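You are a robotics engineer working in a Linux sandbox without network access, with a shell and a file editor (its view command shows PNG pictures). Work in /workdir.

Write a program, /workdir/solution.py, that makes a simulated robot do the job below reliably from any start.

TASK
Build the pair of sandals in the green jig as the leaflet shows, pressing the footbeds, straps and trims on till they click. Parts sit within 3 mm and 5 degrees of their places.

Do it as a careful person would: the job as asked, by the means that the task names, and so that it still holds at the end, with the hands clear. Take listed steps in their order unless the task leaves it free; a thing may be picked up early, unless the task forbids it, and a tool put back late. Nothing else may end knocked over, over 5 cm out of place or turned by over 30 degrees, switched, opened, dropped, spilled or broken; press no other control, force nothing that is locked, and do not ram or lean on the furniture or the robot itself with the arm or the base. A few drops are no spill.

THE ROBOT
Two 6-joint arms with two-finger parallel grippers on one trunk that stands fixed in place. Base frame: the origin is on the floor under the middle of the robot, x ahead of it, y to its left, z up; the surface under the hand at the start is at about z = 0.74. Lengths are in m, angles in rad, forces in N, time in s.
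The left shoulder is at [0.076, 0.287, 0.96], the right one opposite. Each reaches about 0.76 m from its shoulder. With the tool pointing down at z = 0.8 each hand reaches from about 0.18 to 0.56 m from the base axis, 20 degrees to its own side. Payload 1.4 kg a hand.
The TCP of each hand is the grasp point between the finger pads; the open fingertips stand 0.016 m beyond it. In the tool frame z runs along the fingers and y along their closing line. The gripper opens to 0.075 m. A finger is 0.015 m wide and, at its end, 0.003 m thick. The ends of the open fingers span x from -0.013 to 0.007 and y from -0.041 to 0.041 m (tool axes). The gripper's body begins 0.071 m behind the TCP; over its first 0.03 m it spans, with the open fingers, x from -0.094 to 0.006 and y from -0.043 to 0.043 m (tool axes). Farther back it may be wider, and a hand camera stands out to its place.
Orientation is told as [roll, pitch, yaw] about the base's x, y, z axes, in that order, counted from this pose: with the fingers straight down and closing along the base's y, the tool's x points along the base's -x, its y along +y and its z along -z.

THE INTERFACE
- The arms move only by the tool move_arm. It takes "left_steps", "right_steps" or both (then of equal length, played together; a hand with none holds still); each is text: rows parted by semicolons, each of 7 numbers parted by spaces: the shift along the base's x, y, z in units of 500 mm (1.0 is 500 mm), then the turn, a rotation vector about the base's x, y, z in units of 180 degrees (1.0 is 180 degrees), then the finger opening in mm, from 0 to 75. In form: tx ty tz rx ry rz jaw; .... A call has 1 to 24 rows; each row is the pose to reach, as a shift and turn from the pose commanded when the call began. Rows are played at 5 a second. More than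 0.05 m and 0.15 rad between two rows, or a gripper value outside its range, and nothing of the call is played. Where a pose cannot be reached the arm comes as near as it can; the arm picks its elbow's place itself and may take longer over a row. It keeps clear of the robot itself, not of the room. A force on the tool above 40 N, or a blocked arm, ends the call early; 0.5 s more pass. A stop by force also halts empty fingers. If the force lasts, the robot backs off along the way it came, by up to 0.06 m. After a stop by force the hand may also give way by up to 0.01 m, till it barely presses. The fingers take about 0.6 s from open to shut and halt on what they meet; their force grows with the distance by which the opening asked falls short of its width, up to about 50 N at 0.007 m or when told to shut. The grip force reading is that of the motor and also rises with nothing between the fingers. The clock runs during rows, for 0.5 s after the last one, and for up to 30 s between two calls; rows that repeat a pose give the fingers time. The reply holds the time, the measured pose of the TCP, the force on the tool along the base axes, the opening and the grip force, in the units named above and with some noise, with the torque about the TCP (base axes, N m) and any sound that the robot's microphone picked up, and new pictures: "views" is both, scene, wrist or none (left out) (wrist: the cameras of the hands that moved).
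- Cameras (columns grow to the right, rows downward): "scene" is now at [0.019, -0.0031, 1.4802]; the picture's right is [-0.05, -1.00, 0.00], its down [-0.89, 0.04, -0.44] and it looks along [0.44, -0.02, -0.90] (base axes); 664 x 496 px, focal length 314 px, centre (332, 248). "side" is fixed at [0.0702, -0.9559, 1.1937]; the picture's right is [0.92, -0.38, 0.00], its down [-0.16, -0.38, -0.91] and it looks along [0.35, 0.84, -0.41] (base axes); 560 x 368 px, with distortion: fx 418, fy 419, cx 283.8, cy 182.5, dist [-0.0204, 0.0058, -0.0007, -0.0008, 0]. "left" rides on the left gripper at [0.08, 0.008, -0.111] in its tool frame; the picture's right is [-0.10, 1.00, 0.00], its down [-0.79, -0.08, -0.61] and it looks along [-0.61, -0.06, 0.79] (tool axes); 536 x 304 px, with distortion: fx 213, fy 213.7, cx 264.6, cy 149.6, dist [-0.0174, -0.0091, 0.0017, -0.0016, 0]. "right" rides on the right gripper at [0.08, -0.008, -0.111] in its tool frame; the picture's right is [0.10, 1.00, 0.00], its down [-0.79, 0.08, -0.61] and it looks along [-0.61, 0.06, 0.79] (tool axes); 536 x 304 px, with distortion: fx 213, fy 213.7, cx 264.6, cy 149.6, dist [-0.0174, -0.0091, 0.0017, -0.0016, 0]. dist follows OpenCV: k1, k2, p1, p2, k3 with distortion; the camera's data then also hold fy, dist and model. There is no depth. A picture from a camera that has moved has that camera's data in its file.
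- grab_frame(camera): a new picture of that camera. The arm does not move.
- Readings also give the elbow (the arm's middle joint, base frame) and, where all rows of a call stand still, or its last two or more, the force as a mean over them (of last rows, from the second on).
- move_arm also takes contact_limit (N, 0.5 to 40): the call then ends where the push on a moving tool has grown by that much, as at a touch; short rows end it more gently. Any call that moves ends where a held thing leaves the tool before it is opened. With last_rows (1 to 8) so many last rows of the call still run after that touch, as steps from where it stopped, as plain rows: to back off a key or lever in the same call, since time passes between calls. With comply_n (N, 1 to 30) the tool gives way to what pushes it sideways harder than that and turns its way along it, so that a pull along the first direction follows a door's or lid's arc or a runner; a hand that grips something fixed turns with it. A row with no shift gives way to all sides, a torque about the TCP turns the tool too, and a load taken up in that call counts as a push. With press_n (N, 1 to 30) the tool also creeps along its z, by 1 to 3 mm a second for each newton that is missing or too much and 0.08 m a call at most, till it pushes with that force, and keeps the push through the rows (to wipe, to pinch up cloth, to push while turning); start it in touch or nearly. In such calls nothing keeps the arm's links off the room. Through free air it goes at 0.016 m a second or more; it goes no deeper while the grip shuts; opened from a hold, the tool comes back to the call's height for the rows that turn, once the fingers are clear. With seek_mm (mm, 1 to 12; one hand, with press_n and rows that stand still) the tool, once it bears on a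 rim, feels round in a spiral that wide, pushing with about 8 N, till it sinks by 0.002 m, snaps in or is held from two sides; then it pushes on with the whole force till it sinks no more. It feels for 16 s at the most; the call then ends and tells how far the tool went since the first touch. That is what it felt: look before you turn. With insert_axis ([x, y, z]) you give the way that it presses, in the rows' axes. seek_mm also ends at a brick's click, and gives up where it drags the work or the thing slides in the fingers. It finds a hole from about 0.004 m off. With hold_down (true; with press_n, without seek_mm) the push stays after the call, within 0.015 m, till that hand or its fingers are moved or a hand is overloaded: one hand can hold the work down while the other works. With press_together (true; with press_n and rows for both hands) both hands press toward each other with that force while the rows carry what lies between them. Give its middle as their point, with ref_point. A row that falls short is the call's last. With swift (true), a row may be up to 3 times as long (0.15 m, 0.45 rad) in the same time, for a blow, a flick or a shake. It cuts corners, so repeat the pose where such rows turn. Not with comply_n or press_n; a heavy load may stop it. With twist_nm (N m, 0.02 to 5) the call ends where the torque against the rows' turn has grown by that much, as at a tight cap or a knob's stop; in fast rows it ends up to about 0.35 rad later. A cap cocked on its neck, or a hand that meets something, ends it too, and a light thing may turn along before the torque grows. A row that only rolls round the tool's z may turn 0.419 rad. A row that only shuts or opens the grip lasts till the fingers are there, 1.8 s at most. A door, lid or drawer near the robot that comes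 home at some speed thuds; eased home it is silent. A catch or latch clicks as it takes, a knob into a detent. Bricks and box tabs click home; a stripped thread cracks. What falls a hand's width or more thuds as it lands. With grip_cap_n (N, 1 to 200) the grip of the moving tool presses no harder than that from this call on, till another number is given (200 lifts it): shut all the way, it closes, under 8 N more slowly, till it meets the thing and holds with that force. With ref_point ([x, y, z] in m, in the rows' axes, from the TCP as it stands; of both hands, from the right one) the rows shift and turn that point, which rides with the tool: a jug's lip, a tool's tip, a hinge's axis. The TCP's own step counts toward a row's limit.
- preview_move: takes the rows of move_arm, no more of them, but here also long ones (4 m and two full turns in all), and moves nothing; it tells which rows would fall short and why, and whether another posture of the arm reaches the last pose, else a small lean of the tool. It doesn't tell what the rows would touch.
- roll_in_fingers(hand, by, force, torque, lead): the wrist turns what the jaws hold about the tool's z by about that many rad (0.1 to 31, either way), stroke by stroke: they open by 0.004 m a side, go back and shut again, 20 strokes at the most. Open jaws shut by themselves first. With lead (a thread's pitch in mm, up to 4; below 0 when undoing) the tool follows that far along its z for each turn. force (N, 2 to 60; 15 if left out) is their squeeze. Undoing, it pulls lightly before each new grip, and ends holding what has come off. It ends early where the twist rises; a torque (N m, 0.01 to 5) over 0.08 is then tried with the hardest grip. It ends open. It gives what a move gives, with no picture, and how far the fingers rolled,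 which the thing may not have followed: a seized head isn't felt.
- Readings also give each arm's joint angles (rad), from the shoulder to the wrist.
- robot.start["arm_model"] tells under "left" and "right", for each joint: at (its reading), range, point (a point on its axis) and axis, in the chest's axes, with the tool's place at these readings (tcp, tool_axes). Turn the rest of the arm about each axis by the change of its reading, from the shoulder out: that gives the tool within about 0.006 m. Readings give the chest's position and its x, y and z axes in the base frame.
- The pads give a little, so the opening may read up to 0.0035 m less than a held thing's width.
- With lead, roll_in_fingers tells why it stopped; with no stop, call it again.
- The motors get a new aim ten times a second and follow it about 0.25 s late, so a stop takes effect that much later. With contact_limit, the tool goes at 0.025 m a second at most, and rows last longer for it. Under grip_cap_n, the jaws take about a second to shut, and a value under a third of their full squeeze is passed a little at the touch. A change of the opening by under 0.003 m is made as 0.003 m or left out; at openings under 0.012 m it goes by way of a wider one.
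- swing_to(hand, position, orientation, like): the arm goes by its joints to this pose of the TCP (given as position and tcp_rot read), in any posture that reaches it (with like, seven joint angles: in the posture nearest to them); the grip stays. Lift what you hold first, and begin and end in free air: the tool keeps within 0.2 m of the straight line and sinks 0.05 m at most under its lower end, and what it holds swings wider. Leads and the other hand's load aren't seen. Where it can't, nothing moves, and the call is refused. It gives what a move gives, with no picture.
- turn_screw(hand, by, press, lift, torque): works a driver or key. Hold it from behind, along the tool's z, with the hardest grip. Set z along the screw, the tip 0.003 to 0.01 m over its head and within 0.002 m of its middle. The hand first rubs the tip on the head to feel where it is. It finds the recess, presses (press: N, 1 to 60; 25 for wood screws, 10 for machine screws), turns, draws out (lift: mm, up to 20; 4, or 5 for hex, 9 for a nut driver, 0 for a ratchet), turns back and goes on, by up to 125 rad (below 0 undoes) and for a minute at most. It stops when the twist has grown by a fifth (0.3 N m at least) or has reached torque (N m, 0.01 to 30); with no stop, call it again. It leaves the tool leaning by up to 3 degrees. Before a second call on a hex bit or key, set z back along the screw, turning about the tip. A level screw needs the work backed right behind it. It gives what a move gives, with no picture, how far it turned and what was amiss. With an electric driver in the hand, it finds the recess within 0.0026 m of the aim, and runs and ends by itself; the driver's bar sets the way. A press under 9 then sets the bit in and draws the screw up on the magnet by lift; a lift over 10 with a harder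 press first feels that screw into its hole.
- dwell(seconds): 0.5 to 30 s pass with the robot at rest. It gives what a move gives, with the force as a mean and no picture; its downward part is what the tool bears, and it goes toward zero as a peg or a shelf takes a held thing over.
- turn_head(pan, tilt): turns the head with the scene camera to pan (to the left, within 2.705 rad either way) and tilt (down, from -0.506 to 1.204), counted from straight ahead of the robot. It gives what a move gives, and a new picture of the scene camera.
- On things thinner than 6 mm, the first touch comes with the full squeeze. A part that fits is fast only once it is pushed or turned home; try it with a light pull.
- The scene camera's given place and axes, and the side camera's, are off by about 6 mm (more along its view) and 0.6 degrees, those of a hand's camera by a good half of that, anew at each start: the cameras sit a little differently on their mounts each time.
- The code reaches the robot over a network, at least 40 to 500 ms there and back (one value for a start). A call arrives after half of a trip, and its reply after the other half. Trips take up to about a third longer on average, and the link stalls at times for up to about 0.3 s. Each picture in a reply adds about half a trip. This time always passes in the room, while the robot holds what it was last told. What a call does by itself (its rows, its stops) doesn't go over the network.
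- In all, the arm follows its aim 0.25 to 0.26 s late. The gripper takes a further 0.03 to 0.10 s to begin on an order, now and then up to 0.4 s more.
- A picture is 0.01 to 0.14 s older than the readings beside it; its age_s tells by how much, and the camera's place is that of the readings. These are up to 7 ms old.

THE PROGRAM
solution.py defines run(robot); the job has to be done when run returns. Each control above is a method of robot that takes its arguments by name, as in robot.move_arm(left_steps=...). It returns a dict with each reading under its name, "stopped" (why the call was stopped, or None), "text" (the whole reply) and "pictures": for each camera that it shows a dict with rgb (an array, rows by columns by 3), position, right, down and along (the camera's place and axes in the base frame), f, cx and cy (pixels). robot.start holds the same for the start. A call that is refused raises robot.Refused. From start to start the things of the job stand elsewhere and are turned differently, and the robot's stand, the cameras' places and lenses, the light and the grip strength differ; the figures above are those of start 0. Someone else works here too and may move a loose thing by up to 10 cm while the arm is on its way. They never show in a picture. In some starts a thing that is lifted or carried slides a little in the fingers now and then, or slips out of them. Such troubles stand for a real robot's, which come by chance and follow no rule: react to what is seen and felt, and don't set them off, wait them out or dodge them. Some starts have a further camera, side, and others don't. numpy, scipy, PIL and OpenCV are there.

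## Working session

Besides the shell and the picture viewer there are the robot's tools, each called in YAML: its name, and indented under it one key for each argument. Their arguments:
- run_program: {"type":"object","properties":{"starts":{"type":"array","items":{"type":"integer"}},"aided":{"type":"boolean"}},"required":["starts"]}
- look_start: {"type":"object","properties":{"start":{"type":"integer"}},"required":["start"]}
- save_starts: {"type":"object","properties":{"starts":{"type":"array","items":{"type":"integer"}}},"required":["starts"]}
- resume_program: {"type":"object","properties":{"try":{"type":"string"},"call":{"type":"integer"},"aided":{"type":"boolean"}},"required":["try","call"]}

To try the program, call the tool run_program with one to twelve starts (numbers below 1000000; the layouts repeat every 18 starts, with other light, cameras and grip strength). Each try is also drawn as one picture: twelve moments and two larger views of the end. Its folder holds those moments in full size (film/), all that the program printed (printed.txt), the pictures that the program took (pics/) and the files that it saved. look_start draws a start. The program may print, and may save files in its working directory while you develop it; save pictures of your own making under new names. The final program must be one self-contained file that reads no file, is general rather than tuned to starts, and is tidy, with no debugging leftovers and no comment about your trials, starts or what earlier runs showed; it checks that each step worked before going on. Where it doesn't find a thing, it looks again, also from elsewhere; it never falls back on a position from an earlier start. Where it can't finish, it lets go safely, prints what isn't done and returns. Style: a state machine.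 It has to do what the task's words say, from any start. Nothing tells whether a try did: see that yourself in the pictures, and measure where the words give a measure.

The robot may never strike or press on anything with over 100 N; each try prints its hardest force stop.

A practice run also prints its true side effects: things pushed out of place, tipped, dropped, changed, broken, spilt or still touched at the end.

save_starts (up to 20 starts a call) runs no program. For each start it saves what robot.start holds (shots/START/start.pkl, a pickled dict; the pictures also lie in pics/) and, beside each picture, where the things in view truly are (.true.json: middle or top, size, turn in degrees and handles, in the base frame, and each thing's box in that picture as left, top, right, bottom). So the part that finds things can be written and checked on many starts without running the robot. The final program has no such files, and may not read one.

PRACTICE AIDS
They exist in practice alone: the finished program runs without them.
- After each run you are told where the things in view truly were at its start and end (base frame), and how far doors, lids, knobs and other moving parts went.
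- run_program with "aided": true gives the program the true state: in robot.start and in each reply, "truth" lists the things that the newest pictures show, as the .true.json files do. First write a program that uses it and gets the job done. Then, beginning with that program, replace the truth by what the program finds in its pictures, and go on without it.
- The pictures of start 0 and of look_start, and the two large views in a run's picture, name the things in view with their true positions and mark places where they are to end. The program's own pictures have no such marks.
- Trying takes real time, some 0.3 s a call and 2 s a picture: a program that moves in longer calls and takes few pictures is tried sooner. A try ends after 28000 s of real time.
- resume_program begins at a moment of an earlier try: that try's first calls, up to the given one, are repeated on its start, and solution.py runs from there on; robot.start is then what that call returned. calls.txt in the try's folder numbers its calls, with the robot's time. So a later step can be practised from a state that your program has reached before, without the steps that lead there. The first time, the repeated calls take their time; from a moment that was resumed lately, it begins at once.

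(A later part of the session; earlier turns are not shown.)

```bash
cd /workdir; cat src/i_plan.py; cat src/h_stray.py
```

```text
# ---------------------------------------------------------------- grasps and routes

class Grasp(NamedTuple):
    """A tool pose in a part's frame, and what speaks against it in general and for fitting the part."""
    tool: np.ndarray
    width: float
    opening: float
    cost: float = 0.0
    fitting_cost: float = 0.0

    @property
    def loosened(self):
        return min(self.opening, self.width + 0.014)


def from_above(x, y, tip_height, yaw, tilt):
    """A tool pose with the pads over a point (mm) and the fingertips' lowest edge at a height."""
    tool = turn(z=yaw) @ turn(y=-tilt) @ DOWNWARD @ shift(z=-12.5 * MM)
    lowest = apply(tool, [(x * MM, 0, FINGER[0, 0] * MM) for x in FINGER[0, 3:]])[:, 2].min()
    return shift(x * MM, y * MM, tip_height * MM - lowest) @ tool


TILTS = np.radians([-22, -10, 0, 10, 20, 29, 37, 44])


def peg_grasps():
    """The rubber outsole is taken by its front peg, so that it keeps its shape."""
    for yaw, tilt in itertools.product(np.radians(range(0, 360, 20)), TILTS):
        yield Grasp(from_above(*PEGS[0], 14, yaw, tilt), 7.6 * MM, 28 * MM)


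def sole_grasps(kind, side):
    """Across the waist or the heel; a shallow grasp serves where the sole lies on or beside something."""
    deep, shallow = (6, 13) if kind == "cork" else (1, 5.5)
    for (x, y, yaw, cost), end, tilt, (height, opening, extra) in itertools.product(
            ((-24, 4, 3, 0), (-63, 1.8, 4, 1.5)), (0, 180), TILTS, ((deep, 75, 0), (deep, 66, 1), (shallow, 68, 4))):
        yield Grasp(from_above(x, side * y, height, (side * yaw + end) * DEG, tilt), 56 * MM, opening * MM, cost + extra)


def strap_grasps(kind):
    """Across both legs, of which only those from above can fit the strap, and pinches on the arch's wall."""
    _, band, _, wide, shoulder, crown = STRAPS[kind]
    width = (2 * wide + WALL) * MM
    for tilt in range(-135, 136, 9):
        if -30 < tilt < 50:
            yield Grasp(from_above(0, 0, max(shoulder - 7, 12.5), 0, tilt * DEG), width, WIDEST)
        else:
            tool = shift(z=max(shoulder, 19) * MM) @ turn(y=-tilt * DEG) @ DOWNWARD @ shift(2 * MM, 0, -9 * MM)
            yield Grasp(tool, width, WIDEST, 0, np.inf)
    for angle, end, tilt in itertools.product(np.radians([45, 90, 135]), (0, np.pi), (-15, 0, 15, 30, 42)):
        y = np.cos(angle) * (wide - 7.6) + np.sign(np.round(np.cos(angle), 3)) * 7.6
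        z = shoulder + np.sin(angle) * (crown - shoulder)
        normal = np.arctan2(np.sin(angle) * (wide - 7.6), np.cos(angle) * (crown - shoulder))
        tool = turn(y=-np.pi / 2) @ from_above(z, y, band / 2 - 8, normal + end, tilt * DEG)
        yield Grasp(tool, WALL * MM, 17 * MM, 0.6 * abs(np.cos(angle)), np.inf)


def trim_grasps(kind):
    """A trim may spin in a grasp across its corners, which only serves to move it to a better spot."""
    sides = {"flower": [(30, 26.5, 0), (0, 28, np.inf)], "dome": [(0, 15.6, 0)],
             "buckle": [(0, 33, 0), (90, 29, 0), (40, 38, np.inf), (-40, 38, np.inf)]}[kind]
    spares = (16,) if kind == "dome" else (16, 9)
    for (yaw, width, cost), tilt, spare in itertools.product(sides, (-45 * DEG, -38 * DEG, -30 * DEG, *TILTS), spares):
        tool = from_above(0, 0, 1.5, yaw * DEG, tilt)
        yield Grasp(tool, width * MM, (width + spare) * MM, min(cost, 2) + (16 - spare) / 4, cost)


def rescue_grasps(kind):
    """For a strap that lies anyhow: across its band or its wall, at points all along it and from all sides."""
    line, band = strap_line(kind), STRAPS[kind].band
    for k, angle, end in itertools.product((1, 2, 4, 6, 8), np.radians(range(0, 360, 15)), (0, np.pi)):
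        along, tool = line[k + 1] - line[k], turn(y=angle) @ turn(z=end) @ shift(2 * MM, 0, -8 * MM)
        wall = shift(0, *(line[k] + along / 2) * MM) @ turn(x=np.arctan2(along[1], along[0]) - np.pi / 2)
        yield Grasp(wall @ tool, WALL * MM, 17 * MM, 1.5, np.inf)
        yield Grasp(wall @ turn(z=np.pi / 2) @ tool, band * MM, (band + 14) * MM, 1, np.inf)


@functools.cache
def grasps_of(kind, side, rescue=False):
    grasps = (rescue_grasps(kind) if rescue else peg_grasps() if kind == "outsole" else sole_grasps(kind, side)
              if kind in SOLE_HEIGHTS else strap_grasps(kind) if kind in STRAPS else trim_grasps(kind))
    body = skin(shape_of(kind, side), 2.5 * MM)
    return [grasp._replace(tool=symmetry @ grasp.tool) for grasp in grasps
            if gaps(carry(grasp.tool, hand_balls(grasp.opening)), body) > 1.5 * MM for symmetry in symmetries(kind)]


def touches_of(kind, side):
    """The nearly shut fingertips on the middle of a part's top; on a strap they straddle its post."""
    top = shape_of(kind, side).points[:, 2].max() / MM - (POST if kind in STRAPS else 0)
    return [Grasp(from_above(0, 0, top, yaw, tilt), 0, (9 if kind in STRAPS else 5) * MM)
            for yaw, tilt in itertools.product(np.radians(range(0, 360, 20)), (*TILTS, 50 * DEG))]


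def nudges_of(part):
    """The same for a part that lies anyhow: on a high point near its middle."""
    points = carry(part.pose, skin(part.shape, 2.5 * MM))[:, :3]
    point = points[(points[:, 2] - 0.8 * norm((points - part.centre)[:, :2])).argmax()]
    return [Grasp(invert(part.pose) @ from_above(*point / MM, yaw, tilt), 0, 5 * MM)
            for yaw, tilt in itertools.product(np.radians(range(0, 360, 20)), TILTS)]


def ramp(value, good, bad):
    """0 up to a good value, 1 at a bad one, and without bound beyond it."""
    share = np.maximum((value - good) / (bad - good), 0)
    return np.where(share > 1, np.inf, share ** 2)


class Space:
    """Rates hand poses by how well an arm reaches them and how freely the hand stands there.

    Other work at the bench's ends may overhang in ways that one picture can't tell, so the hand had better keep in.
    """

    DEPTHS = FINGER[0, 0] * MM - hand_balls(0)[:, 2]
    OWN_PLACE = 0.58

    def __init__(self, arms, terrain, taboos=()):
        self.arms, self.terrain, self.taboos = arms, terrain, taboos

    def takings(self, placements, grasps):
        """The cost of each hand's each grasp, for one or many poses of a part."""
        tools, _, openings, costs, _ = map(np.array, zip(*grasps))
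        return costs + [self.cost(self.arms[side], placements[..., None, :, :] @ tools, openings) for side in SIDES]

    def rescues(self, part, count=60):
        """The best of the further grasps that are free to take a stray strap."""
        if part.kind not in STRAPS:
            return []
        grasps = grasps_of(*part.identity, True)
        costs = self.takings(part.pose, grasps).min(0)
        return [grasps[k] for k in np.argsort(costs)[:count] if np.isfinite(costs[k])]

    def cost(self, arm, tools, openings, steepest=52 * DEG, airborne=False, spare=0.0):
        """A hand comes to a pose from above, or along its fingers if the pose is airborne."""
        shape = tools.shape[:-2]
        tools, openings = tools.reshape(-1, 4, 4), np.broadcast_to(openings, shape).ravel()
        costs = 1.5 * ramp(np.arccos(np.clip(-tools[:, 2, 2], -1, 1)), 0, steepest)
        for back, weight in ((0, 2), (HOVER, 1)):
            left = np.isfinite(costs)
            poses = tools[left] @ shift(z=-back) if airborne else hovering(tools[left], back)
            joints = arm.rough_joints(poses)
            extra = weight * ramp(leeway(joints), 0.15, 0.02)
            extra += ramp(-arm.side * joints[:, 0], *(0.7, 0.95) if airborne else (1.1, 1.45))
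            within = np.isfinite(extra)
            extra[within] += 2 * ramp(berth(arm.side, joints[within], openings[left][within]) - spare, 0.022, 0.003)
            costs[left] += extra
        left = np.flatnonzero(np.isfinite(costs))
        for chosen in np.array_split(left, len(left) // 5000 + 1):
            balls, margin = carry(tools[chosen], hand_balls(openings[chosen])), 0.05 * self.DEPTHS + spare
            tight = self.terrain.clearance(balls, margin + 2 * MM, margin - 1 * MM)
            margin = margin + 0.07 * self.DEPTHS
            loose = self.terrain.clearance(balls, margin + 6 * MM, margin - 2 * MM)
            outermost = np.where(balls[..., 2] - balls[..., 3] < TABLE + 0.15, abs(balls[..., 1]) + balls[..., 3], 0).max(-1)
            costs[chosen] += np.where(tight < 0, np.inf, np.clip(-loose / (6 * MM), 0, 1.5))
            costs[chosen] += np.maximum((outermost - self.OWN_PLACE) / 0.03, 0) ** 2
        for side, tool in self.taboos:
            if side == arm.side:
                costs += 3 * np.exp(-(((tools - tool) / (0.3, 0.3, 0.3, 0.025)) ** 2).sum((1, 2)))
        return costs.reshape(shape)


class Pick(NamedTuple):
    """How to get at a part; with a slide, it is only dragged that far."""
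    arm: Arm
    grasp: Grasp
    slide: tuple = ()


class Step(NamedTuple):
    """What to do next with a held part: fit it, rest it on the bench, or pass it to the other hand's grasp."""
    action: str
    pose: np.ndarray
    grasp: Grasp = None


class Planner:
    """The cheapest way of a part to its place, by value iteration over holds, rests and handovers."""

    REST, PASS, LAST_RESORT = 6.0, 7.0, 30.0

    def __init__(self, space, bench, part, goal, grasps):
        self.arms, self.space, self.bench, self.part, self.grasps = space.arms, space, bench, part, grasps
        self.tools, _, self.openings, self.costs, fitting_costs = map(np.array, zip(*grasps))
        self.goals = goal @ symmetries(part.kind)
        self.fits = {side: self.fitting(arm) + fitting_costs for side, arm in self.arms.items()}
        self.values = {side: fits.min(0) for side, fits in self.fits.items()}
        self.choices = {side: [self.fits[side]] for side in SIDES}

    def fitting(self, arm):
        """Also counts how far the soft wrist would give under the push."""
        tools = self.goals[:, None] @ self.tools
        costs = self.space.cost(arm, tools, [grasp.loosened for grasp in self.grasps], 55 * DEG)
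        _, places, axes = chain(arm.side, arm.rough_joints(tools))
        levers = norm(np.cross(axes[..., 3:, :], tools[..., None, :3, 3] - places[..., 3:, :])[..., 2])
        return costs + (levers / (0.2 if self.part.kind in ("outsole", "cork") else 0.09)) ** 2

    @property
    def prospects(self):
        """The cost of the way on from each hand's each grasp; a stray part is better put aside than left."""
        return np.minimum([self.values[side] for side in SIDES], self.LAST_RESORT if self.part.stray else np.inf)

    def cheapest(self, totals, grasps):
        hand, grasp = np.unravel_index(totals.argmin(), totals.shape)
        return Pick(self.arms[SIDES[hand]], grasps[grasp]) if np.isfinite(totals.min()) else None

    def best_pick(self):
        """The first hand and grasp of the best way from where the part lies; None where there is no way."""
        takings = self.space.takings(self.part.pose, self.grasps)
        if (takings + self.prospects).min() > self.REST:
            self.add_detours()
        return self.cheapest(takings + self.prospects, self.grasps)

    def early_pick(self, present):
        """The same for a part that is taken in the present space, and only moved to a better spot."""
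        takings = present.takings(self.part.pose, self.grasps)
        if np.isfinite(takings).any():
            self.add_detours()
            takings += [self.choices[side][1].min(0, initial=np.inf) for side in SIDES]
        return self.cheapest(takings, self.grasps)

    def best_push(self):
        return self.cheapest(np.array([self.fits[side][0] for side in SIDES]), self.grasps)

    def best_drag(self):
        """A hand, its touch and a slide after which the part can be taken; a stray part sinks on the way."""
        self.add_detours()
        part, start = self.part, self.part.pose
        touches = nudges_of(part) if part.stray else touches_of(*part.identity)
        slides = np.array([shift(*end) for length in (0.06, 0.1) for end in circle(length, corners=16)])
        onward = (self.space.takings(slides @ start, self.grasps) + self.prospects[:, None]).min((0, 2))
        way = start + np.multiply.outer((0, 0.15, 0.3, 0.6, 1), slides @ start - start)
        if part.stray:
            footing = np.minimum(self.space.terrain.clearance(self.footprints(way), 0, 0), 0)
            onward = np.minimum(onward, 2 * self.LAST_RESORT) - footing.sum(0) / (2 * MM)
            touch = apply(start @ touches[0].tool, (0, 0, FINGER[0, 0] * MM))
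            slides[:, 2, 3] = np.clip(part.points[:, 2].min() + np.ptp(part.shape.points, axis=0).min() - touch[2], -0.015, 0)
        else:
            onward[~self.bare(way[2:], 4 * MM).all(0)] = np.inf
        totals = self.space.takings(start, touches)[:, None] + self.space.takings(slides @ start, touches) + 2 * onward[:, None]
        best = totals.min((0, 2)).argmin()
        pick = self.cheapest(totals[:, best], touches)
        return pick and pick._replace(slide=slides[best, :3, 3])

    def next_step(self, side, only_rest=False):
        """What to do with the part that this hand holds in the last of the grasps; None where there is no way."""
        if only_rest or self.values[side][-1] > self.REST:
            self.add_detours()
        options = [choice[:, -1] for choice in self.choices[side]]
        action = 1 if only_rest else np.argmin([option.min(initial=np.inf) for option in options])
        if not np.isfinite(options[action]).any():
            return None
        place = options[action].argmin()
        if action < 2:
            return Step("rest", self.spots[place]) if action else Step("fit", self.goals[place])
        taker = (self.in_air[-side][place] + self.costs + self.values[-side] + self.pairs[-1]).argmin()
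        return Step("pass", self.air[place], self.grasps[taker])

    def last_resort(self, arm, placement):
        """A tool pose that has the held part, tilted as it is, just over a bare spot."""
        hand = carry(placement @ self.tools[-1], hand_balls(self.openings[-1]))
        lowest = min(self.footprints(placement)[:, 2].min(), (hand[:, 2] - hand[:, 3] - 0.05 * Space.DEPTHS).min())
        way = shift(*-placement[:2, 3], 1 * MM - lowest) @ placement
        tools = self.free_spots([way], 0.025) @ self.tools[-1]
        costs = self.space.cost(arm, tools, self.openings[-1], 120 * DEG) + 3 * norm(tools[:, :3, 3] - arm.tool[:3, 3])
        return tools[costs.argmin()] if np.isfinite(costs).any() else None

    def add_detours(self):
        if len(self.choices[1]) > 1:
            return
        self.spots, self.air = self.free_spots([stance for stance, _ in stances(self.part.kind)]), self.meeting_poses()
        resting = {side: self.space.cost(arm, self.spots[:, None] @ self.tools, self.openings)
                   for side, arm in self.arms.items()}
        self.in_air = {side: self.space.cost(arm, self.air[:, None] @ self.tools, self.openings, 95 * DEG, True, 0.02)
                       for side, arm in self.arms.items()}
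        self.pairs = self.pair_costs()
        crowding = 1.5 * (self.space.terrain.clearance(self.footprints(self.spots), 0.02, -3 * MM) < 0)
        for _ in range(3):
            onward = np.min([(resting[side] + self.costs + self.values[side]).min(1) for side in SIDES], 0) + crowding
            for side in SIDES:
                taking = self.in_air[-side] + self.costs + self.values[-side]
                passed = np.full(taking.shape, np.inf)
                for taker in np.flatnonzero(np.isfinite(taking).any(0)):
                    rows = np.isfinite(taking[:, taker])
                    passed[rows] = np.minimum(passed[rows], taking[rows, taker, None] + self.pairs[:, taker])
                self.choices[side] = [self.fits[side], self.REST + resting[side] + onward[:, None],
                                      self.PASS + self.in_air[side] + passed]
            self.values = {side: np.vstack(self.choices[side]).min(0) for side in SIDES}

    def footprints(self, placements):
        return carry(placements, skin(self.part.shape, 14 * MM))

    def bare(self, placements, margin):
        """Whether the part would lie on the bench there, clear of all else."""
        balls = self.footprints(placements)
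        return (self.space.terrain.clearance(balls, margin, -3 * MM) > 0) & self.bench.inner[Terrain.cells(balls)].all(-1)

    def free_spots(self, ways, margin=9 * MM, count=700):
        """Poses in which the part may be set down in one of these ways."""
        random = np.random.default_rng(0)
        spots = np.tile(np.eye(4), (12000, 1, 1))
        spots[:, :3, :3] = Rotation.from_euler("z", random.uniform(0, 2 * np.pi, len(spots))).as_matrix()
        spots[:, :3, 3] = random.uniform((0.2, -0.55, TABLE), (0.62, 0.55, TABLE), (len(spots), 3))
        spots = spots @ np.array(ways)[random.integers(len(ways), size=len(spots))]
        return spots[self.bare(spots, margin)][:count]

    def meeting_poses(self, count=2500):
        """Poses in the air at which the part may change hands."""
        if self.part.kind not in (*STRAPS, "cork", "footbed"):
            return np.zeros((0, 4, 4))
        random = np.random.default_rng(0)
        poses = np.tile(np.eye(4), (count, 1, 1))
        poses[:, :3, :3] = Rotation.random(count, rng=random).as_matrix()
        poses[:, :3, 3] = random.uniform((0.28, -0.15, 0.84), (0.48, 0.15, 0.96), (count, 3))
        return poses[self.space.terrain.clearance(self.footprints(poses), 0.02, 0.03) > 0]

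    def pair_costs(self):
        """For each giving grasp (rows) and taking grasp, by the gap between the two hands."""
        costs = np.full((len(self.tools),) * 2, np.inf)
        if len(self.air):
            takers = carry(self.tools, hand_balls(self.openings))
            for row, giver in enumerate(carry(self.tools, hand_balls(self.openings))):
                costs[row] = 3 * ramp(gaps(giver, takers), 0.014, 0.005)
        return costs


# ---------------------------------------------------------------- finding a part that has fallen

def runs_of(colours):
    """The edges of an image as vectors of a length up to 1, turned by twice the edge's direction."""
    runs = ((np.gradient(colours, axis=0) + 1j * np.gradient(colours, axis=1)) ** 2).sum(-1)
    return (np.dstack([runs.real, runs.imag]) / (abs(runs)[..., None] + 0.015)).astype(np.float32)


def least_miss(seen, choices):
    """How far each colour is from the nearest of its choices; shadows make brightness count less than hue."""
    return np.min([(((seen - choice) * (0.5, 1, 1)) ** 2).sum(-1) for choice in choices], 0)


def attitudes(kind):
    """Turns of a part, of which one comes near to whatever way it has come to lie in."""
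    if kind in STRAPS:
        tilts = [turn(y=np.arccos(rise)) @ turn(z=1.94 * k) for k, rise in enumerate(np.linspace(-1, 1, 45))]
        tilts.append(turn(y=np.pi / 2))
    else:
        tilts = [turn(x=roll * DEG) for roll in ((0, -25, 25, -50, 50) if kind in SOLE_HEIGHTS else (0, 45, 90, 135, 180))]
    count = 60 if kind in SOLE_HEIGHTS else 20
    return [turn(z=2 * np.pi * (k + 0.38 * n) / count) @ tilt for n, tilt in enumerate(tilts) for k in range(count)]


class Backdrop:
    """The colours and edges of a picture that the known things do not account for, on the terrain's grid."""

    BORDER = 250

    def __init__(self, picture, known, bench):
        self.picture, self.known, self.eye, self.grid = picture, known, picture.pose[:3, 3], Terrain.grid()
        self.altitude = self.eye[2] - TABLE
        self.terrain = Terrain(Terrain.BARE, known)
        solids = [body for body in known if body[0].radius > 0.1]
        self.solid = cv2.erode(Terrain(Terrain.BARE, solids).levels[0], np.ones((7, 7)))
        self.valid = ndimage.binary_erosion(picture.shows(self.grid) & bench.free, iterations=2)
        self.valid &= norm(self.grid - self.eye) < 2.2 * self.altitude
        self.heights, due = self.foresee()
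        self.seen = logarithm(picture.sample(picture.project(self.grid)) + 8)
        self.seen -= np.median((self.seen - due)[self.valid], 0) if self.valid.any() else 0
        self.surprise = least_miss(self.seen, (np.roll(due, step, (0, 1)) for step in itertools.product((-1, 0, 1), repeat=2)))
        runs = runs_of(blur(self.seen, 0.5)) * self.valid[..., None]
        foreseen = 1.5 * (blur(runs_of(due), 1) * runs).sum(-1) / (norm(runs) ** 2 + 1e-6)
        self.edges = runs * (1 - np.clip(foreseen, 0, 1))[..., None]

    def foresee(self):
        """The height and the colour of the known thing that hides each cell; it is dark under an arch."""
        near = ndimage.binary_dilation(self.valid, iterations=3)
        local = apply(invert(self.picture.pose), self.grid[near])
        scales, due = np.ones(Terrain.SIZE), np.ones(self.grid.shape, np.float32)
        nearness, due[near] = cast(self.picture.pose, self.known, local / local[:, 2:])
        scales[near] = 1 / np.maximum(nearness * local[:, 2], 1)
        points = self.eye + (self.grid - self.eye) * scales[..., None]
        roofs = cv2.erode(self.terrain.levels[0], np.ones((5, 5)))[Terrain.cells(points)]
        due[roofs > points[..., 2] + 0.015] *= 0.4
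        return points[..., 2] - TABLE, logarithm(blur(due, 0.6))

    def odds(self, kind):
        """From -1 where the known things fit a colour best, to 1 where such a part does."""
        top, wall = shape_of(kind, 1).colours[0]
        miss = least_miss(self.seen, logarithm(np.vstack([np.linspace(top, wall, 4), 0.7 * wall])))
        return (self.surprise - miss) / (self.surprise + miss + 0.08) * self.valid

    def find(self, identity, near, scope=0.15):
        """The part, looked for where the picture shows most signs of it, and rather near a point; or None."""
        odds, radius = self.odds(identity[0]), shape_of(*identity).radius
        signs = blur(np.maximum(blur(odds, 1), 0.05) * blur(norm(self.edges), 1.5), 0.3 * radius / Terrain.PITCH)
        signs *= self.valid / (1 + (norm(self.grid[..., :2] - near[:2]) / scope) ** 2)
        found, least = [], max(0.25 * signs.max(), 0.004)
        for _ in range(3):
            cell = np.unravel_index(signs.argmax(), signs.shape)
            if signs[cell] > least:
                found += filter(None, map(self.examine, self.guesses(identity, odds, cell)))
            signs *= norm(self.grid - self.grid[cell]) > max(1.2 * radius, 0.04)
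        return max(found, key=lambda part: part.score, default=None)

    def guesses(self, identity, odds, cell, count=8):
        """The poses around a cell that cover most of what is unaccounted for, on high ground or on low."""
        shape, found, kept = shape_of(*identity), [], []
        reach = int(0.7 * shape.radius / Terrain.PITCH) + 3
        nearby = self.valid & (norm(self.grid - self.grid[cell]) < 0.6 * reach * Terrain.PITCH)
        low, high = np.percentile(self.heights[nearby], (10, 90))
        for floor in (low, high) if high - low > 0.01 else (low,):
            exposed = self.valid & (self.heights < floor + 8 * MM)
            layers = np.dstack([0.12 * np.maximum(odds, np.where(exposed, -1, -0.15)), blur(self.edges, 0.9),
                                np.where(exposed, -0.18, -0.05)])
            layers = np.pad(layers.astype(np.float32), ((self.BORDER,), (self.BORDER,), (0,)))
            for attitude in attitudes(identity[0]):
                placement = attitude @ shift(*-shape.middle)
                scale = 1 - (floor - apply(placement, shape.points)[:, 2].min()) / self.altitude
                placement = shift(*self.eye + (self.grid[cell] - self.eye) * scale) @ placement
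                template, corner = self.template(shape, placement)
                (top, left), (rows, columns) = corner + self.BORDER - reach, np.add(template.shape[:2], 2 * reach)
                likeness = cv2.matchTemplate(layers[top:top + rows, left:left + columns], template, cv2.TM_CCORR)
                best, place = cv2.minMaxLoc(likeness)[1::2]
                found.append(Part(*identity, shift(*np.subtract(place[::-1], reach) * Terrain.PITCH * scale) @ placement, best))
        for part in sorted(found, key=lambda part: -part.score):
            if len(kept) < count and all(norm(misfit(part.kind, part.pose, other.pose) * np.repeat((1, shape.radius), 3)) > 0.018
                                         for other in kept):
                kept.append(part)
        return kept

    def template(self, shape, placement):
        """A part's cover, its edges and their strength, with the first cell of these."""
        flat = (flatten(self.eye, apply(placement, shape.points)) - Terrain.CORNER) / Terrain.PITCH
        flat = np.clip(flat, -100, np.add(Terrain.SIZE, 100))
        corner = flat.min(0).astype(int) - 2
        size = flat.max(0).astype(int) + 4 - corner
        canvas = np.zeros((*2 * size, 4), np.float32)
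        paint(canvas, shape, placement, self.eye, (flat - corner)[:, ::-1])
        canvas = cv2.resize(canvas, size[::-1].tolist(), interpolation=cv2.INTER_AREA)
        runs = runs_of(canvas[..., 2:] * (0.8, 0.5))
        return np.dstack([canvas[..., 3], runs, norm(runs)]), corner

    def shown(self, part):
        """The share of a part that is in plain view."""
        points = carry(part.pose, skin(part.shape, 4 * MM))[:, :3]
        cells = Terrain.cells(flatten(self.eye, points))
        return (self.valid[cells] & (points[:, 2] > TABLE + self.heights[cells] - 4 * MM)).mean()

    def novelty(self, part):
        """The share of a part's outline along which the picture has edges that nothing else accounts for."""
        contour = Contour(self.picture, [part.body], self.known, shaded=True)
        cells = Terrain.cells(flatten(self.eye, apply(self.picture.pose, contour.local)))
        return cv2.dilate(norm(self.edges), np.ones((2, 2)))[cells].sum() / (len(contour.local) + 5)

    def examine(self, part):
        """Fits a part's edges in all six directions; None unless they are borne out, and it rests on something."""
        frame = part.pose @ shift(*part.shape.middle)
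        bodies, sight = [(part.shape, shift(*-part.shape.middle))], apply(invert(frame), self.eye)
        doubt = spread(3, (12, 5, 3) if part.kind in SOLE_HEIGHTS else 7)
        doubt[:3, :3] += np.outer(sight, sight) / (sight @ sight) * 6 * MM
        found = fit([self.picture], bodies, frame, doubt, self.known, rounds=4)
        found = fit([self.picture], bodies, found.pose, 0.6 * doubt, self.known)
        part = Part(*part.identity, found.pose @ bodies[0][1], 0, self.picture.grain(part.centre), found.support, True)
        if found.support < 0.5:
            return None
        balls, novelty, leeway = carry(part.pose, skin(part.shape, 4 * MM)), self.novelty(part), 4 * MM + 3 * part.grain
        part.score = found.support * novelty * self.shown(part) ** 0.5
        pts = Terrain.cells(flatten(self.eye, balls[:, :3]))
        part.info = dict(col=100*self.odds(part.kind)[pts].mean(), nov=novelty, vis=self.shown(part), pen=1000 * (self.solid[Terrain.cells(balls)] - balls[:, 2]).max(), gap=1000 * self.terrain.clearance(balls, 3 * MM, 0), len=found.length)
        sunk, afloat = (self.solid[Terrain.cells(balls)] - balls[:, 2]).max(), self.terrain.clearance(balls, 3 * MM, 0)
        return part if max(sunk, afloat) < leeway and self.shown(part) > 0.4 and part.score > 0.25 else None
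```

```bash
cd /workdir; cat src/d_parts.py src/f_finder.py
```

```text
# ---------------------------------------------------------------- the parts, in mm
# A part's frame: x toward the toe, y to the left, z up from its underside, as it sits in the sandal.

COLOURS = {
    "jig": ((0.55, 0.72, 0.90), (0.25, 0.30, 0.33)),
    "line": ((1.02, 1.20, 1.55), (1.02, 1.20, 1.55)),
    "brass": ((0.90, 0.85, 0.55), (0.62, 0.52, 0.27)),
    "steel": ((0.80, 0.92, 1.25), (0.45, 0.45, 0.50)),
    "outsole": ((0.34, 0.38, 0.47), (0.18, 0.17, 0.15)),
    "cork": ((0.94, 0.86, 0.75), (0.53, 0.44, 0.32)),
    "footbed": ((0.99, 0.96, 0.94), (0.60, 0.52, 0.43)),
    "hole": ((0.22, 0.17, 0.12), (0.22, 0.17, 0.12)),
    "toe": ((0.74, 0.35, 0.47), (0.53, 0.27, 0.25)),
    "instep": ((1.10, 1.17, 1.35), (0.67, 0.64, 0.59)),
    "ankle": ((0.38, 0.48, 0.80), (0.25, 0.28, 0.38)),
    "petal": ((0.98, 1.12, 1.42), (0.62, 0.62, 0.70)),
    "gripper": ((0.36, 0.40, 0.52), (0.27, 0.27, 0.31)),
}
# What a metal shows, by how steeply the mirrored line of sight rises: bench, bench, walls, ceiling, lamp.
MIRROR_RISES = (-0.6, 0, 0.5, 0.7, 0.97)
MIRRORS = {"steel": ((0.55, 0.52, 0.48), (0.55, 0.56, 0.60), (0.58, 0.65, 0.82), (0.85, 1.0, 1.35), (1.25, 1.5, 2.15)),
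           "brass": ((0.55, 0.47, 0.28), (0.62, 0.55, 0.32), (0.75, 0.68, 0.40), (0.80, 0.74, 0.45), (1.05, 1.05, 0.75))}

SOLE = np.array([(118.4, -0.3), (113.1, 13.8), (101.2, 26.6), (80.2, 37.4), (51.9, 42.9), (23.5, 40.1), (-11.6, 32.8),
                 (-47.0, 30.0), (-79.6, 29.1), (-100.9, 23.5), (-112.4, 14.6), (-117.7, -0.3), (-112.5, -14.8),
                 (-100.7, -24.2), (-79.7, -28.7), (-47.1, -25.0), (-11.4, -24.0), (23.4, -35.8), (51.9, -42.4),
                 (80.6, -41.4), (101.3, -34.1), (113.2, -20.1)])

SOLE_HEIGHTS = {"outsole": 9, "cork": 20, "footbed": 10.8}
PEGS = ((49.8, -0.3), (-84.4, -0.3))
PINS = ((122.8, -0.2), (84.9, 40.3), (84.9, -45.2), (-79.8, 34.5), (-79.8, -34), (-122.4, -0.3))
SANDAL_SPACING = 58.1
PLATE = 8


class Strap(NamedTuple):
    """Where along the sandal it stands, its width, and the middle line of one leg."""
    station: float
    band: float
    tab: float
    wide: float
    shoulder: float
    crown: float


STRAPS = {"toe": Strap(72, 24.1, 30.2, 31, 17.1, 36.2), "instep": Strap(25.9, 26.1, 26.8, 30.4, 25.4, 52.5),
          "ankle": Strap(-51.6, 22.1, 19.7, 30, 34.3, 70.1)}
TAB, WALL, POST = 7.8, 2.6, 4.5
TRIMS = {"flower": "toe", "buckle": "instep", "dome": "ankle"}
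KINDS = (*SOLE_HEIGHTS, *STRAPS, *TRIMS)
SYMMETRY = dict(zip(KINDS, (1, 1, 1, 2, 2, 2, 6, 2, 24)))

# Cross sections of a finger: tool z, then inner and outer y beyond the opening, then x of its back and front.
FINGER = np.array([(15.8, 0.15, 2.85, -4.9, 5.7), (2.7, 0.1, 5.15, -16.8, 5.75), (-11.5, 1.05, 7.4, -30.2, 6.05),
                   (-47.2, 2.75, 22.2, -60.2, 6.2), (-62, 4.2, 22, -62, 6.2)])


def sole_shape(kind, side):
    height = SOLE_HEIGHTS[kind]
    pieces = [prism(SOLE * (1, side), 0, height, kind)]
    if kind == "outsole":
        pieces += [turned_solid([(3.95, height), (3.95, 33.8), (2.85, 35)], (x, side * y), kind, 8) for x, y in PEGS]
    elif kind == "cork":
        pieces += [mark(circle(4.75, (x, side * y)), height, "hole") for x, y in PEGS]
    else:
        for strap, leg in itertools.product(STRAPS.values(), SIDES):
            slot = rectangle(-0.6 - strap.band / 2, 0.6 + strap.band / 2, -2.1, 2.1)
            pieces.append(mark(slot + (strap.station, leg * strap.tab), height, "hole"))
    return Shape(pieces)


def strap_line(kind):
    """The middle of a strap's wall, from tab to tab."""
    _, _, tab, wide, shoulder, crown = STRAPS[kind]
    angles = np.linspace(0, np.pi / 2, 6)
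    arch = np.c_[7.6 + (wide - 7.6) * np.cos(angles), shoulder + (crown - shoulder) * np.sin(angles)]
    half = np.vstack([[(tab, 0), (tab, 2), (tab, TAB)], arch])
    return np.vstack([half, half[::-1] * (-1, 1)])


def strap_shape(kind):
    line, band, crown = strap_line(kind), STRAPS[kind].band, STRAPS[kind].crown
    taper = np.r_[0.4, np.ones(len(line) - 2), 0.4]
    outer, inner = border(line, taper * WALL / 2), border(line, -taper * WALL / 2)
    rings = [[(-x, *a), (x, *a), (x, *b), (-x, *b)] for x, a, b in zip(band / 2 - 1 + taper, outer, inner)]
    top = crown + WALL / 2
    return Shape([loft(rings, kind), prism(circle(2.35, corners=8), top, top + POST, "brass")])


def egg(radii, distance, height, angle, material):
    """An ellipsoid at some distance from the z axis."""
    axes = turn(z=angle)[:2, :2]
    return loft([level((circle(1.03 * np.cos(rise), corners=10) * radii[:2] + (distance, 0)) @ axes.T,
                       height + 1.03 * radii[2] * np.sin(rise)) for rise in np.radians([-70, -35, 0, 35, 70])], material)


def trim_shape(kind):
    if kind == "flower":
        petals = [egg((5.6, 4.8, 3.4), 8.3, 5.5, angle, "petal") for angle in np.radians(range(30, 360, 60))]
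        return Shape([*petals, prism(circle(7.1), 0, 5.5, "brass"), egg((4.2, 4.2, 1.25), 0, 7.7, 0, "brass")])
    if kind == "buckle":
        corners = np.array([(1, 1), (-1, 1), (-1, -1), (1, -1)]) * (7.1, 9.3)
        path = np.vstack([circle(5, corner)[(3 * k + np.arange(4)) % 12] for k, corner in enumerate(corners)])
        rings = [level(border(path, 1.9 * np.sin(angle), True), 5.9 - 2.5 * np.cos(angle))
                 for angle in np.linspace(0, 2 * np.pi, 9)]
        return Shape([loft(rings, "brass", False), prism(circle(6.9), 0, 5.05, "brass"),
                      prism(rectangle(-12.15, 12.15, -2.85, 2.85), 5.8, 8.45, "brass")], "brass")
    angles = np.radians([52.3, 40, 28, 16, 5])
    cap = np.c_[10.05 * np.sin(angles), 1.95 + 10.05 * np.cos(angles)]
    return Shape([prism(circle(7.95, corners=16), 0, 8.1, "steel"), turned_solid(cap, (0, 0), "steel", 16)], "steel")


@functools.cache
def shape_of(kind, side):
    return sole_shape(kind, side) if kind in SOLE_HEIGHTS else strap_shape(kind) if kind in STRAPS else trim_shape(kind)


def jig_shape():
    pieces = [prism(rectangle(-134.3, 134.3, -124.2, 124.2), -6.7, 0, "jig")]
    for side in SIDES:
        outline = SOLE + (-0.2, SANDAL_SPACING)
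        pieces += [mark(border(outline, 0.5, True) * (1, side), 0.7, "line"),
                   mark(border(outline, -0.4, True) * (1, side), 0.75, "jig")]
        pieces += [turned_solid([(3.7, 0), (3.7, 5.5), (2.65, 7)], (x, (y + SANDAL_SPACING) * side), "brass", 10) for x, y in PINS]
        pieces += [mark(circle(2.8, (122.6 * end, 112.3 * side), 8), 1, "line") for end in SIDES]
    return Shape(pieces)


JIG = jig_shape()
FINGERS = {leg: Shape([loft([level(rectangle(back, front, leg * inner, leg * outer), z)
                             for z, inner, outer, back, front in FINGER], "gripper")]) for leg in SIDES}


def fingers(tool, opening):
    return [(FINGERS[leg], tool @ shift(y=leg * opening / 2)) for leg in SIDES]


def seat(kind):
    """Where a part belongs, in the frame of its sandal's outsole."""
    if kind in TRIMS:
        return seat(TRIMS[kind]) @ shift(z=(STRAPS[TRIMS[kind]].crown + WALL / 2) * MM)
    if kind in STRAPS:
        return seat("footbed") @ shift(STRAPS[kind].station * MM, 0, (SOLE_HEIGHTS["footbed"] - TAB) * MM)
    return shift(z=sum(SOLE_HEIGHTS[layer] for layer in KINDS[:KINDS.index(kind)]) * MM)


def symmetries(kind):
    return np.array([turn(z=angle) for angle in np.arange(SYMMETRY[kind]) * 2 * np.pi / SYMMETRY[kind]])


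def misfit(kind, due, actual):
    """Shift and turn from one pose of a part to the nearest pose that looks like another."""
    return min((to_vector(invert(due) @ actual @ symmetry) for symmetry in symmetries(kind)),
               key=lambda vector: norm(vector[3:]))


# ---------------------------------------------------------------- finding parts on the bench

WHITENING = np.array([[0.3, 0.4, 0.3], [2.5, -2.5, 0], [0, 1.8, -1.8]], np.float32)
SHADOW = (-0.45, -0.48, -0.5, 0)
PASS_MARKS = dict(zip(KINDS, (0.62, 0.6, 0.62, 0.62, 0.58, 0.62, 0.6, 0.5, 0.68)))


def logarithm(colours):
    return np.log(colours).astype(np.float32) @ WHITENING.T


def blur(image, width):
    return cv2.GaussianBlur(image, (0, 0), max(width, 0.1), borderType=cv2.BORDER_REPLICATE)


def flatten(eye, points):
    """The spots of the bench that these points hide from an eye."""
    return eye[:2] + (points - eye)[..., :2] * (eye[2] - TABLE) / np.maximum(eye[2] - points[..., 2:], 0.02)


def sixteenths(pixels):
    """Pixels as OpenCV draws them on a canvas of twice the size."""
    return np.ascontiguousarray(np.rint((2 * pixels + 0.5) * 16), np.int32)


def paint(canvas, shape, placement, eye, pixels):
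    """Draws by how much a shape's shades differ from the bench, and its cover, with its points at these pixels."""
    corners = apply(placement, shape.points)[shape.faces]
    facing = ((shape.normals @ placement[:3, :3].T) * (eye - corners[:, 0])).sum(1) > 0
    order = np.flatnonzero(facing)[np.argsort(corners[facing, :, 2].mean(1))]
    shades = np.c_[shape.shades(placement, eye)[order] - 1, np.ones(len(order))]
    for triangle, shade in zip(sixteenths(pixels)[shape.faces[order]], shades.tolist()):
        cv2.fillConvexPoly(canvas, triangle, shade, cv2.LINE_8, 4)


class Overhead:
    """A square patch of a picture laid flat on the bench, with slow changes of light taken out."""

    HALO = 8 * MM

    def __init__(self, picture, centre, size, pitch):
        self.eye, self.centre, self.pitch, self.size = picture.pose[:3, 3], centre, pitch, size
        steps = (np.arange(size) - size // 2) * pitch
        self.corner = np.asarray(centre) + steps[0]
        x, y = np.meshgrid(steps + centre[0], steps + centre[1])
        local = apply(invert(picture.pose), np.stack([x, y, np.full_like(x, TABLE)], -1))
        pixels = picture.pixels(local)
        valid = (picture.sees(pixels) & (local[..., 2] > 0.03)).astype(np.float32)
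        middle = size // 2
        grain = pitch / np.sqrt(abs(np.linalg.det([pixels[middle + 1, middle] - pixels[middle, middle],
                                                   pixels[middle, middle + 1] - pixels[middle, middle]])) + 1e-6)
        self.softness = np.hypot(min(0.7 * grain / pitch, 3), 0.7)
        self.seen = valid.mean()
        colours = blur(logarithm(picture.sample(pixels) + 8), 0.7) * valid[..., None]
        detail = colours - blur(colours, self.HALO / pitch) * (valid / (blur(valid, self.HALO / pitch) + 1e-6))[..., None]
        self.spectra = self.transform(detail, (detail ** 2).sum(-1), valid)

    def transform(self, *layers):
        return fft.rfft2(np.moveaxis(np.dstack(layers), -1, 0), (self.size, self.size))

    def template(self, shape, placement):
        """How the part would look here, the zone that tells of it, and the corner of both."""
        points = apply(placement, shape.points)
        flat = flatten(self.eye, points)
        margin = 0.5 * self.HALO + 2 * self.pitch
        both = np.vstack([flat, points[:, :2]])
        corner = both.min(0) - margin
        size = np.clip((both.max(0) + margin - corner) / self.pitch + 1, 1, self.size).astype(int)
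        canvas = np.zeros((2 * size[1], 2 * size[0], 4), np.float32)
        below = sixteenths((points[:, :2] - corner) / self.pitch)
        for triangle in below[shape.faces[shape.normals @ placement[2, :3] > 0.1]]:
            cv2.fillConvexPoly(canvas, triangle, SHADOW, cv2.LINE_8, 4)
        canvas = blur(canvas, 3 * MM / self.pitch)
        paint(canvas, shape, placement, self.eye, (flat - corner) / self.pitch)
        canvas = cv2.resize(canvas, tuple(size.tolist()), interpolation=cv2.INTER_AREA)
        colours = logarithm(1 + 0.92 * blur(canvas[..., :3], self.softness))
        detail = colours - cv2.GaussianBlur(colours, (0, 0), self.HALO / self.pitch, borderType=cv2.BORDER_CONSTANT)
        zone = np.minimum(blur(canvas[..., 3], 0.25 * margin / self.pitch + 0.5) * 5, 1)
        return detail, zone, corner

    def match(self, shape, placement):
        """Slides the part over the patch: the likeness (1 at best) at each place, and the first place's shift."""
        detail, zone, corner = self.template(shape, placement)
        own = (detail ** 2).sum(-1) * zone
        products = self.spectra * self.transform(detail * zone[..., None], zone, 0.6 * own).conj()
        shared, total = fft.irfft2([products[:-2].sum(0), products[-2:].sum(0)], (self.size, self.size))
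        rows, columns = self.size + 1 - np.array(zone.shape)
        return (2 * shared / (total + 0.4 * own.sum()))[:rows, :columns], self.corner - corner


def stances(kind):
    """The ways in which a part rests on the bench, each with the turn after which it looks the same."""
    if kind in STRAPS:
        lying = shift(z=STRAPS[kind].band / 2 * MM) @ turn(y=np.pi / 2) @ shift(z=-STRAPS[kind].crown / 2 * MM)
        return [(lying, 2 * np.pi), (np.eye(4), np.pi)]
    return [(np.eye(4), 2 * np.pi / SYMMETRY[kind])]


@dataclass(eq=False)
class Part:
    """A loose part; a stray one does not simply lie on the bench, but on, under or against something."""
    kind: str
    side: int
    pose: np.ndarray
    score: float = 0.0
    grain: float = 0.0
    support: float = 0.0
    stray: bool = False

    @property
    def identity(self):
        return self.kind, self.side

    @property
    def shape(self):
        return shape_of(self.kind, self.side)

    @property
    def body(self):
        return self.shape, self.pose

    @property
    def points(self):
        return apply(self.pose, self.shape.points)

    @property
    def centre(self):
        return (self.points.min(0) + self.points.max(0)) / 2

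    def crowds(self, other):
        """Whether another part is too close for fingers to come between."""
        return other is not self and gaps(*(carry(part.pose, skin(part.shape, 14 * MM)) for part in (self, other))) < 0.03

    def agrees(self, other):
        """Whether two sightings are of one part in one pose."""
        return (self.identity == other.identity and self.overlaps(other)
                and norm(misfit(self.kind, self.pose, other.pose)[3:]) < 7 * DEG)

    def overlaps(self, other):
        hulls = [cv2.convexHull(part.points[:, :2].astype(np.float32) / MM) for part in (self, other)]
        return cv2.intersectConvexConvex(*hulls)[0] > 0.25 * min(map(cv2.contourArea, hulls))


def patch_for(kind):
    """The size and the pitch of the patches in which such a part is looked for."""
    return (120, 4 * MM) if kind in SOLE_HEIGHTS else (144, 2 * MM)


def matches(view, identity, stance, period):
    """The two places of a patch at which a part looks best, for each of its turns."""
    shape = shape_of(*identity)
    count = int(np.ceil(period * shape.radius / (3.6 * view.pitch)))
    for yaw in np.arange(count if view.seen > 0.02 else 0) * period / count:
        placement = shift(*view.centre, TABLE) @ turn(z=yaw) @ stance
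        likeness, first = view.match(shape, placement)
        parallax = 1 - 0.65 * (apply(placement, shape.points)[:, 2].max() - TABLE) / (view.eye[2] - TABLE)
        for _ in range(2):
            best, place = cv2.minMaxLoc(likeness)[1::2]
            if best > 0.3:
                yield Part(*identity, shift(*(first + np.array(place) * view.pitch) * parallax) @ placement, best)
            cv2.circle(likeness, place, int(min(shape.radius, 0.04) / view.pitch), 0, -1)


def candidates(picture, wanted, centre):
    """The likeliest places of each wanted (kind, side) within about 0.1 m of a point on the bench."""
    views = {patch: Overhead(picture, centre, *patch) for patch in {patch_for(kind) for kind, _ in wanted}}
    return [part for kind, side in wanted for way in stances(kind)
            for part in distinct(matches(views[patch_for(kind)], (kind, side), *way))[:3]]


def tiles(picture):
    """Points that divide what a picture shows of the bench into patches, each seen from about one direction."""
    height = picture.pose[2, 3] - TABLE
    spacing = np.clip(0.3 * height, 0.08, 0.16)
    centres = np.mgrid[0.15:0.75:spacing, -0.72:0.65:spacing].reshape(2, -1).T + spacing / 2
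    nearby = level(centres, TABLE)[:, None] + level(circle(0.45 * spacing, corners=6), 0)
    return centres[picture.shows(nearby).any(1) & (norm(centres - picture.pose[:2, 3]) < max(1.35 * height, 0.3))]


def distinct(parts):
    kept = []
    for part in sorted(parts, key=lambda part: -part.score + 40 * part.grain):
        if not any(part.overlaps(other) for other in kept):
            kept.append(part)
    return kept


def examine(picture, part, leeway=1.6):
    """Fits a part's edges, and rates it by these and by its likeness; above 0 is a pass."""
    leeway += 40 * (part.centre[2] - TABLE)
    doubt = upright_spread(part.pose, (leeway, leeway, 0.1), (0.1, 0.1, 4))
    found = fit([picture], [(part.shape, SAME)], part.pose, doubt, count=150)
    better = Part(part.kind, part.side, found.pose, grain=picture.grain(part.centre), support=found.support)
    flat = np.vstack([flatten(picture.pose[:3, 3], better.points), better.points[:, :2]])
    pitch = (2 if part.kind in SOLE_HEIGHTS else 1.25) * MM
    size = fft.next_fast_len(min(int((np.ptp(flat, axis=0).max() + 0.04) / pitch), 250), True)
    likeness, first = Overhead(picture, (flat.min(0) + flat.max(0)) / 2, size, pitch).match(part.shape, found.pose)
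    column, row = np.maximum(np.rint(-first / pitch).astype(int) - 1, 0)
    better.score = (likeness[row:row + 3, column:column + 3].max(initial=0) + found.support) / 2 - PASS_MARKS[part.kind]
    return better


def find_parts(picture, wanted, centres):
    """The parts that a picture shows near these points on the bench."""
    found = [part for centre in centres for part in candidates(picture, wanted, centre)]
    found = [examine(picture, part) for identity in wanted
             for part in distinct([part for part in found if part.identity == identity])[:7]]
    return distinct([part for part in found if picture.shows(part.points).mean() > 0.4
                     and part.score > (0.1 if part.kind in TRIMS and part.grain > 1.8 * MM else 0)])
```

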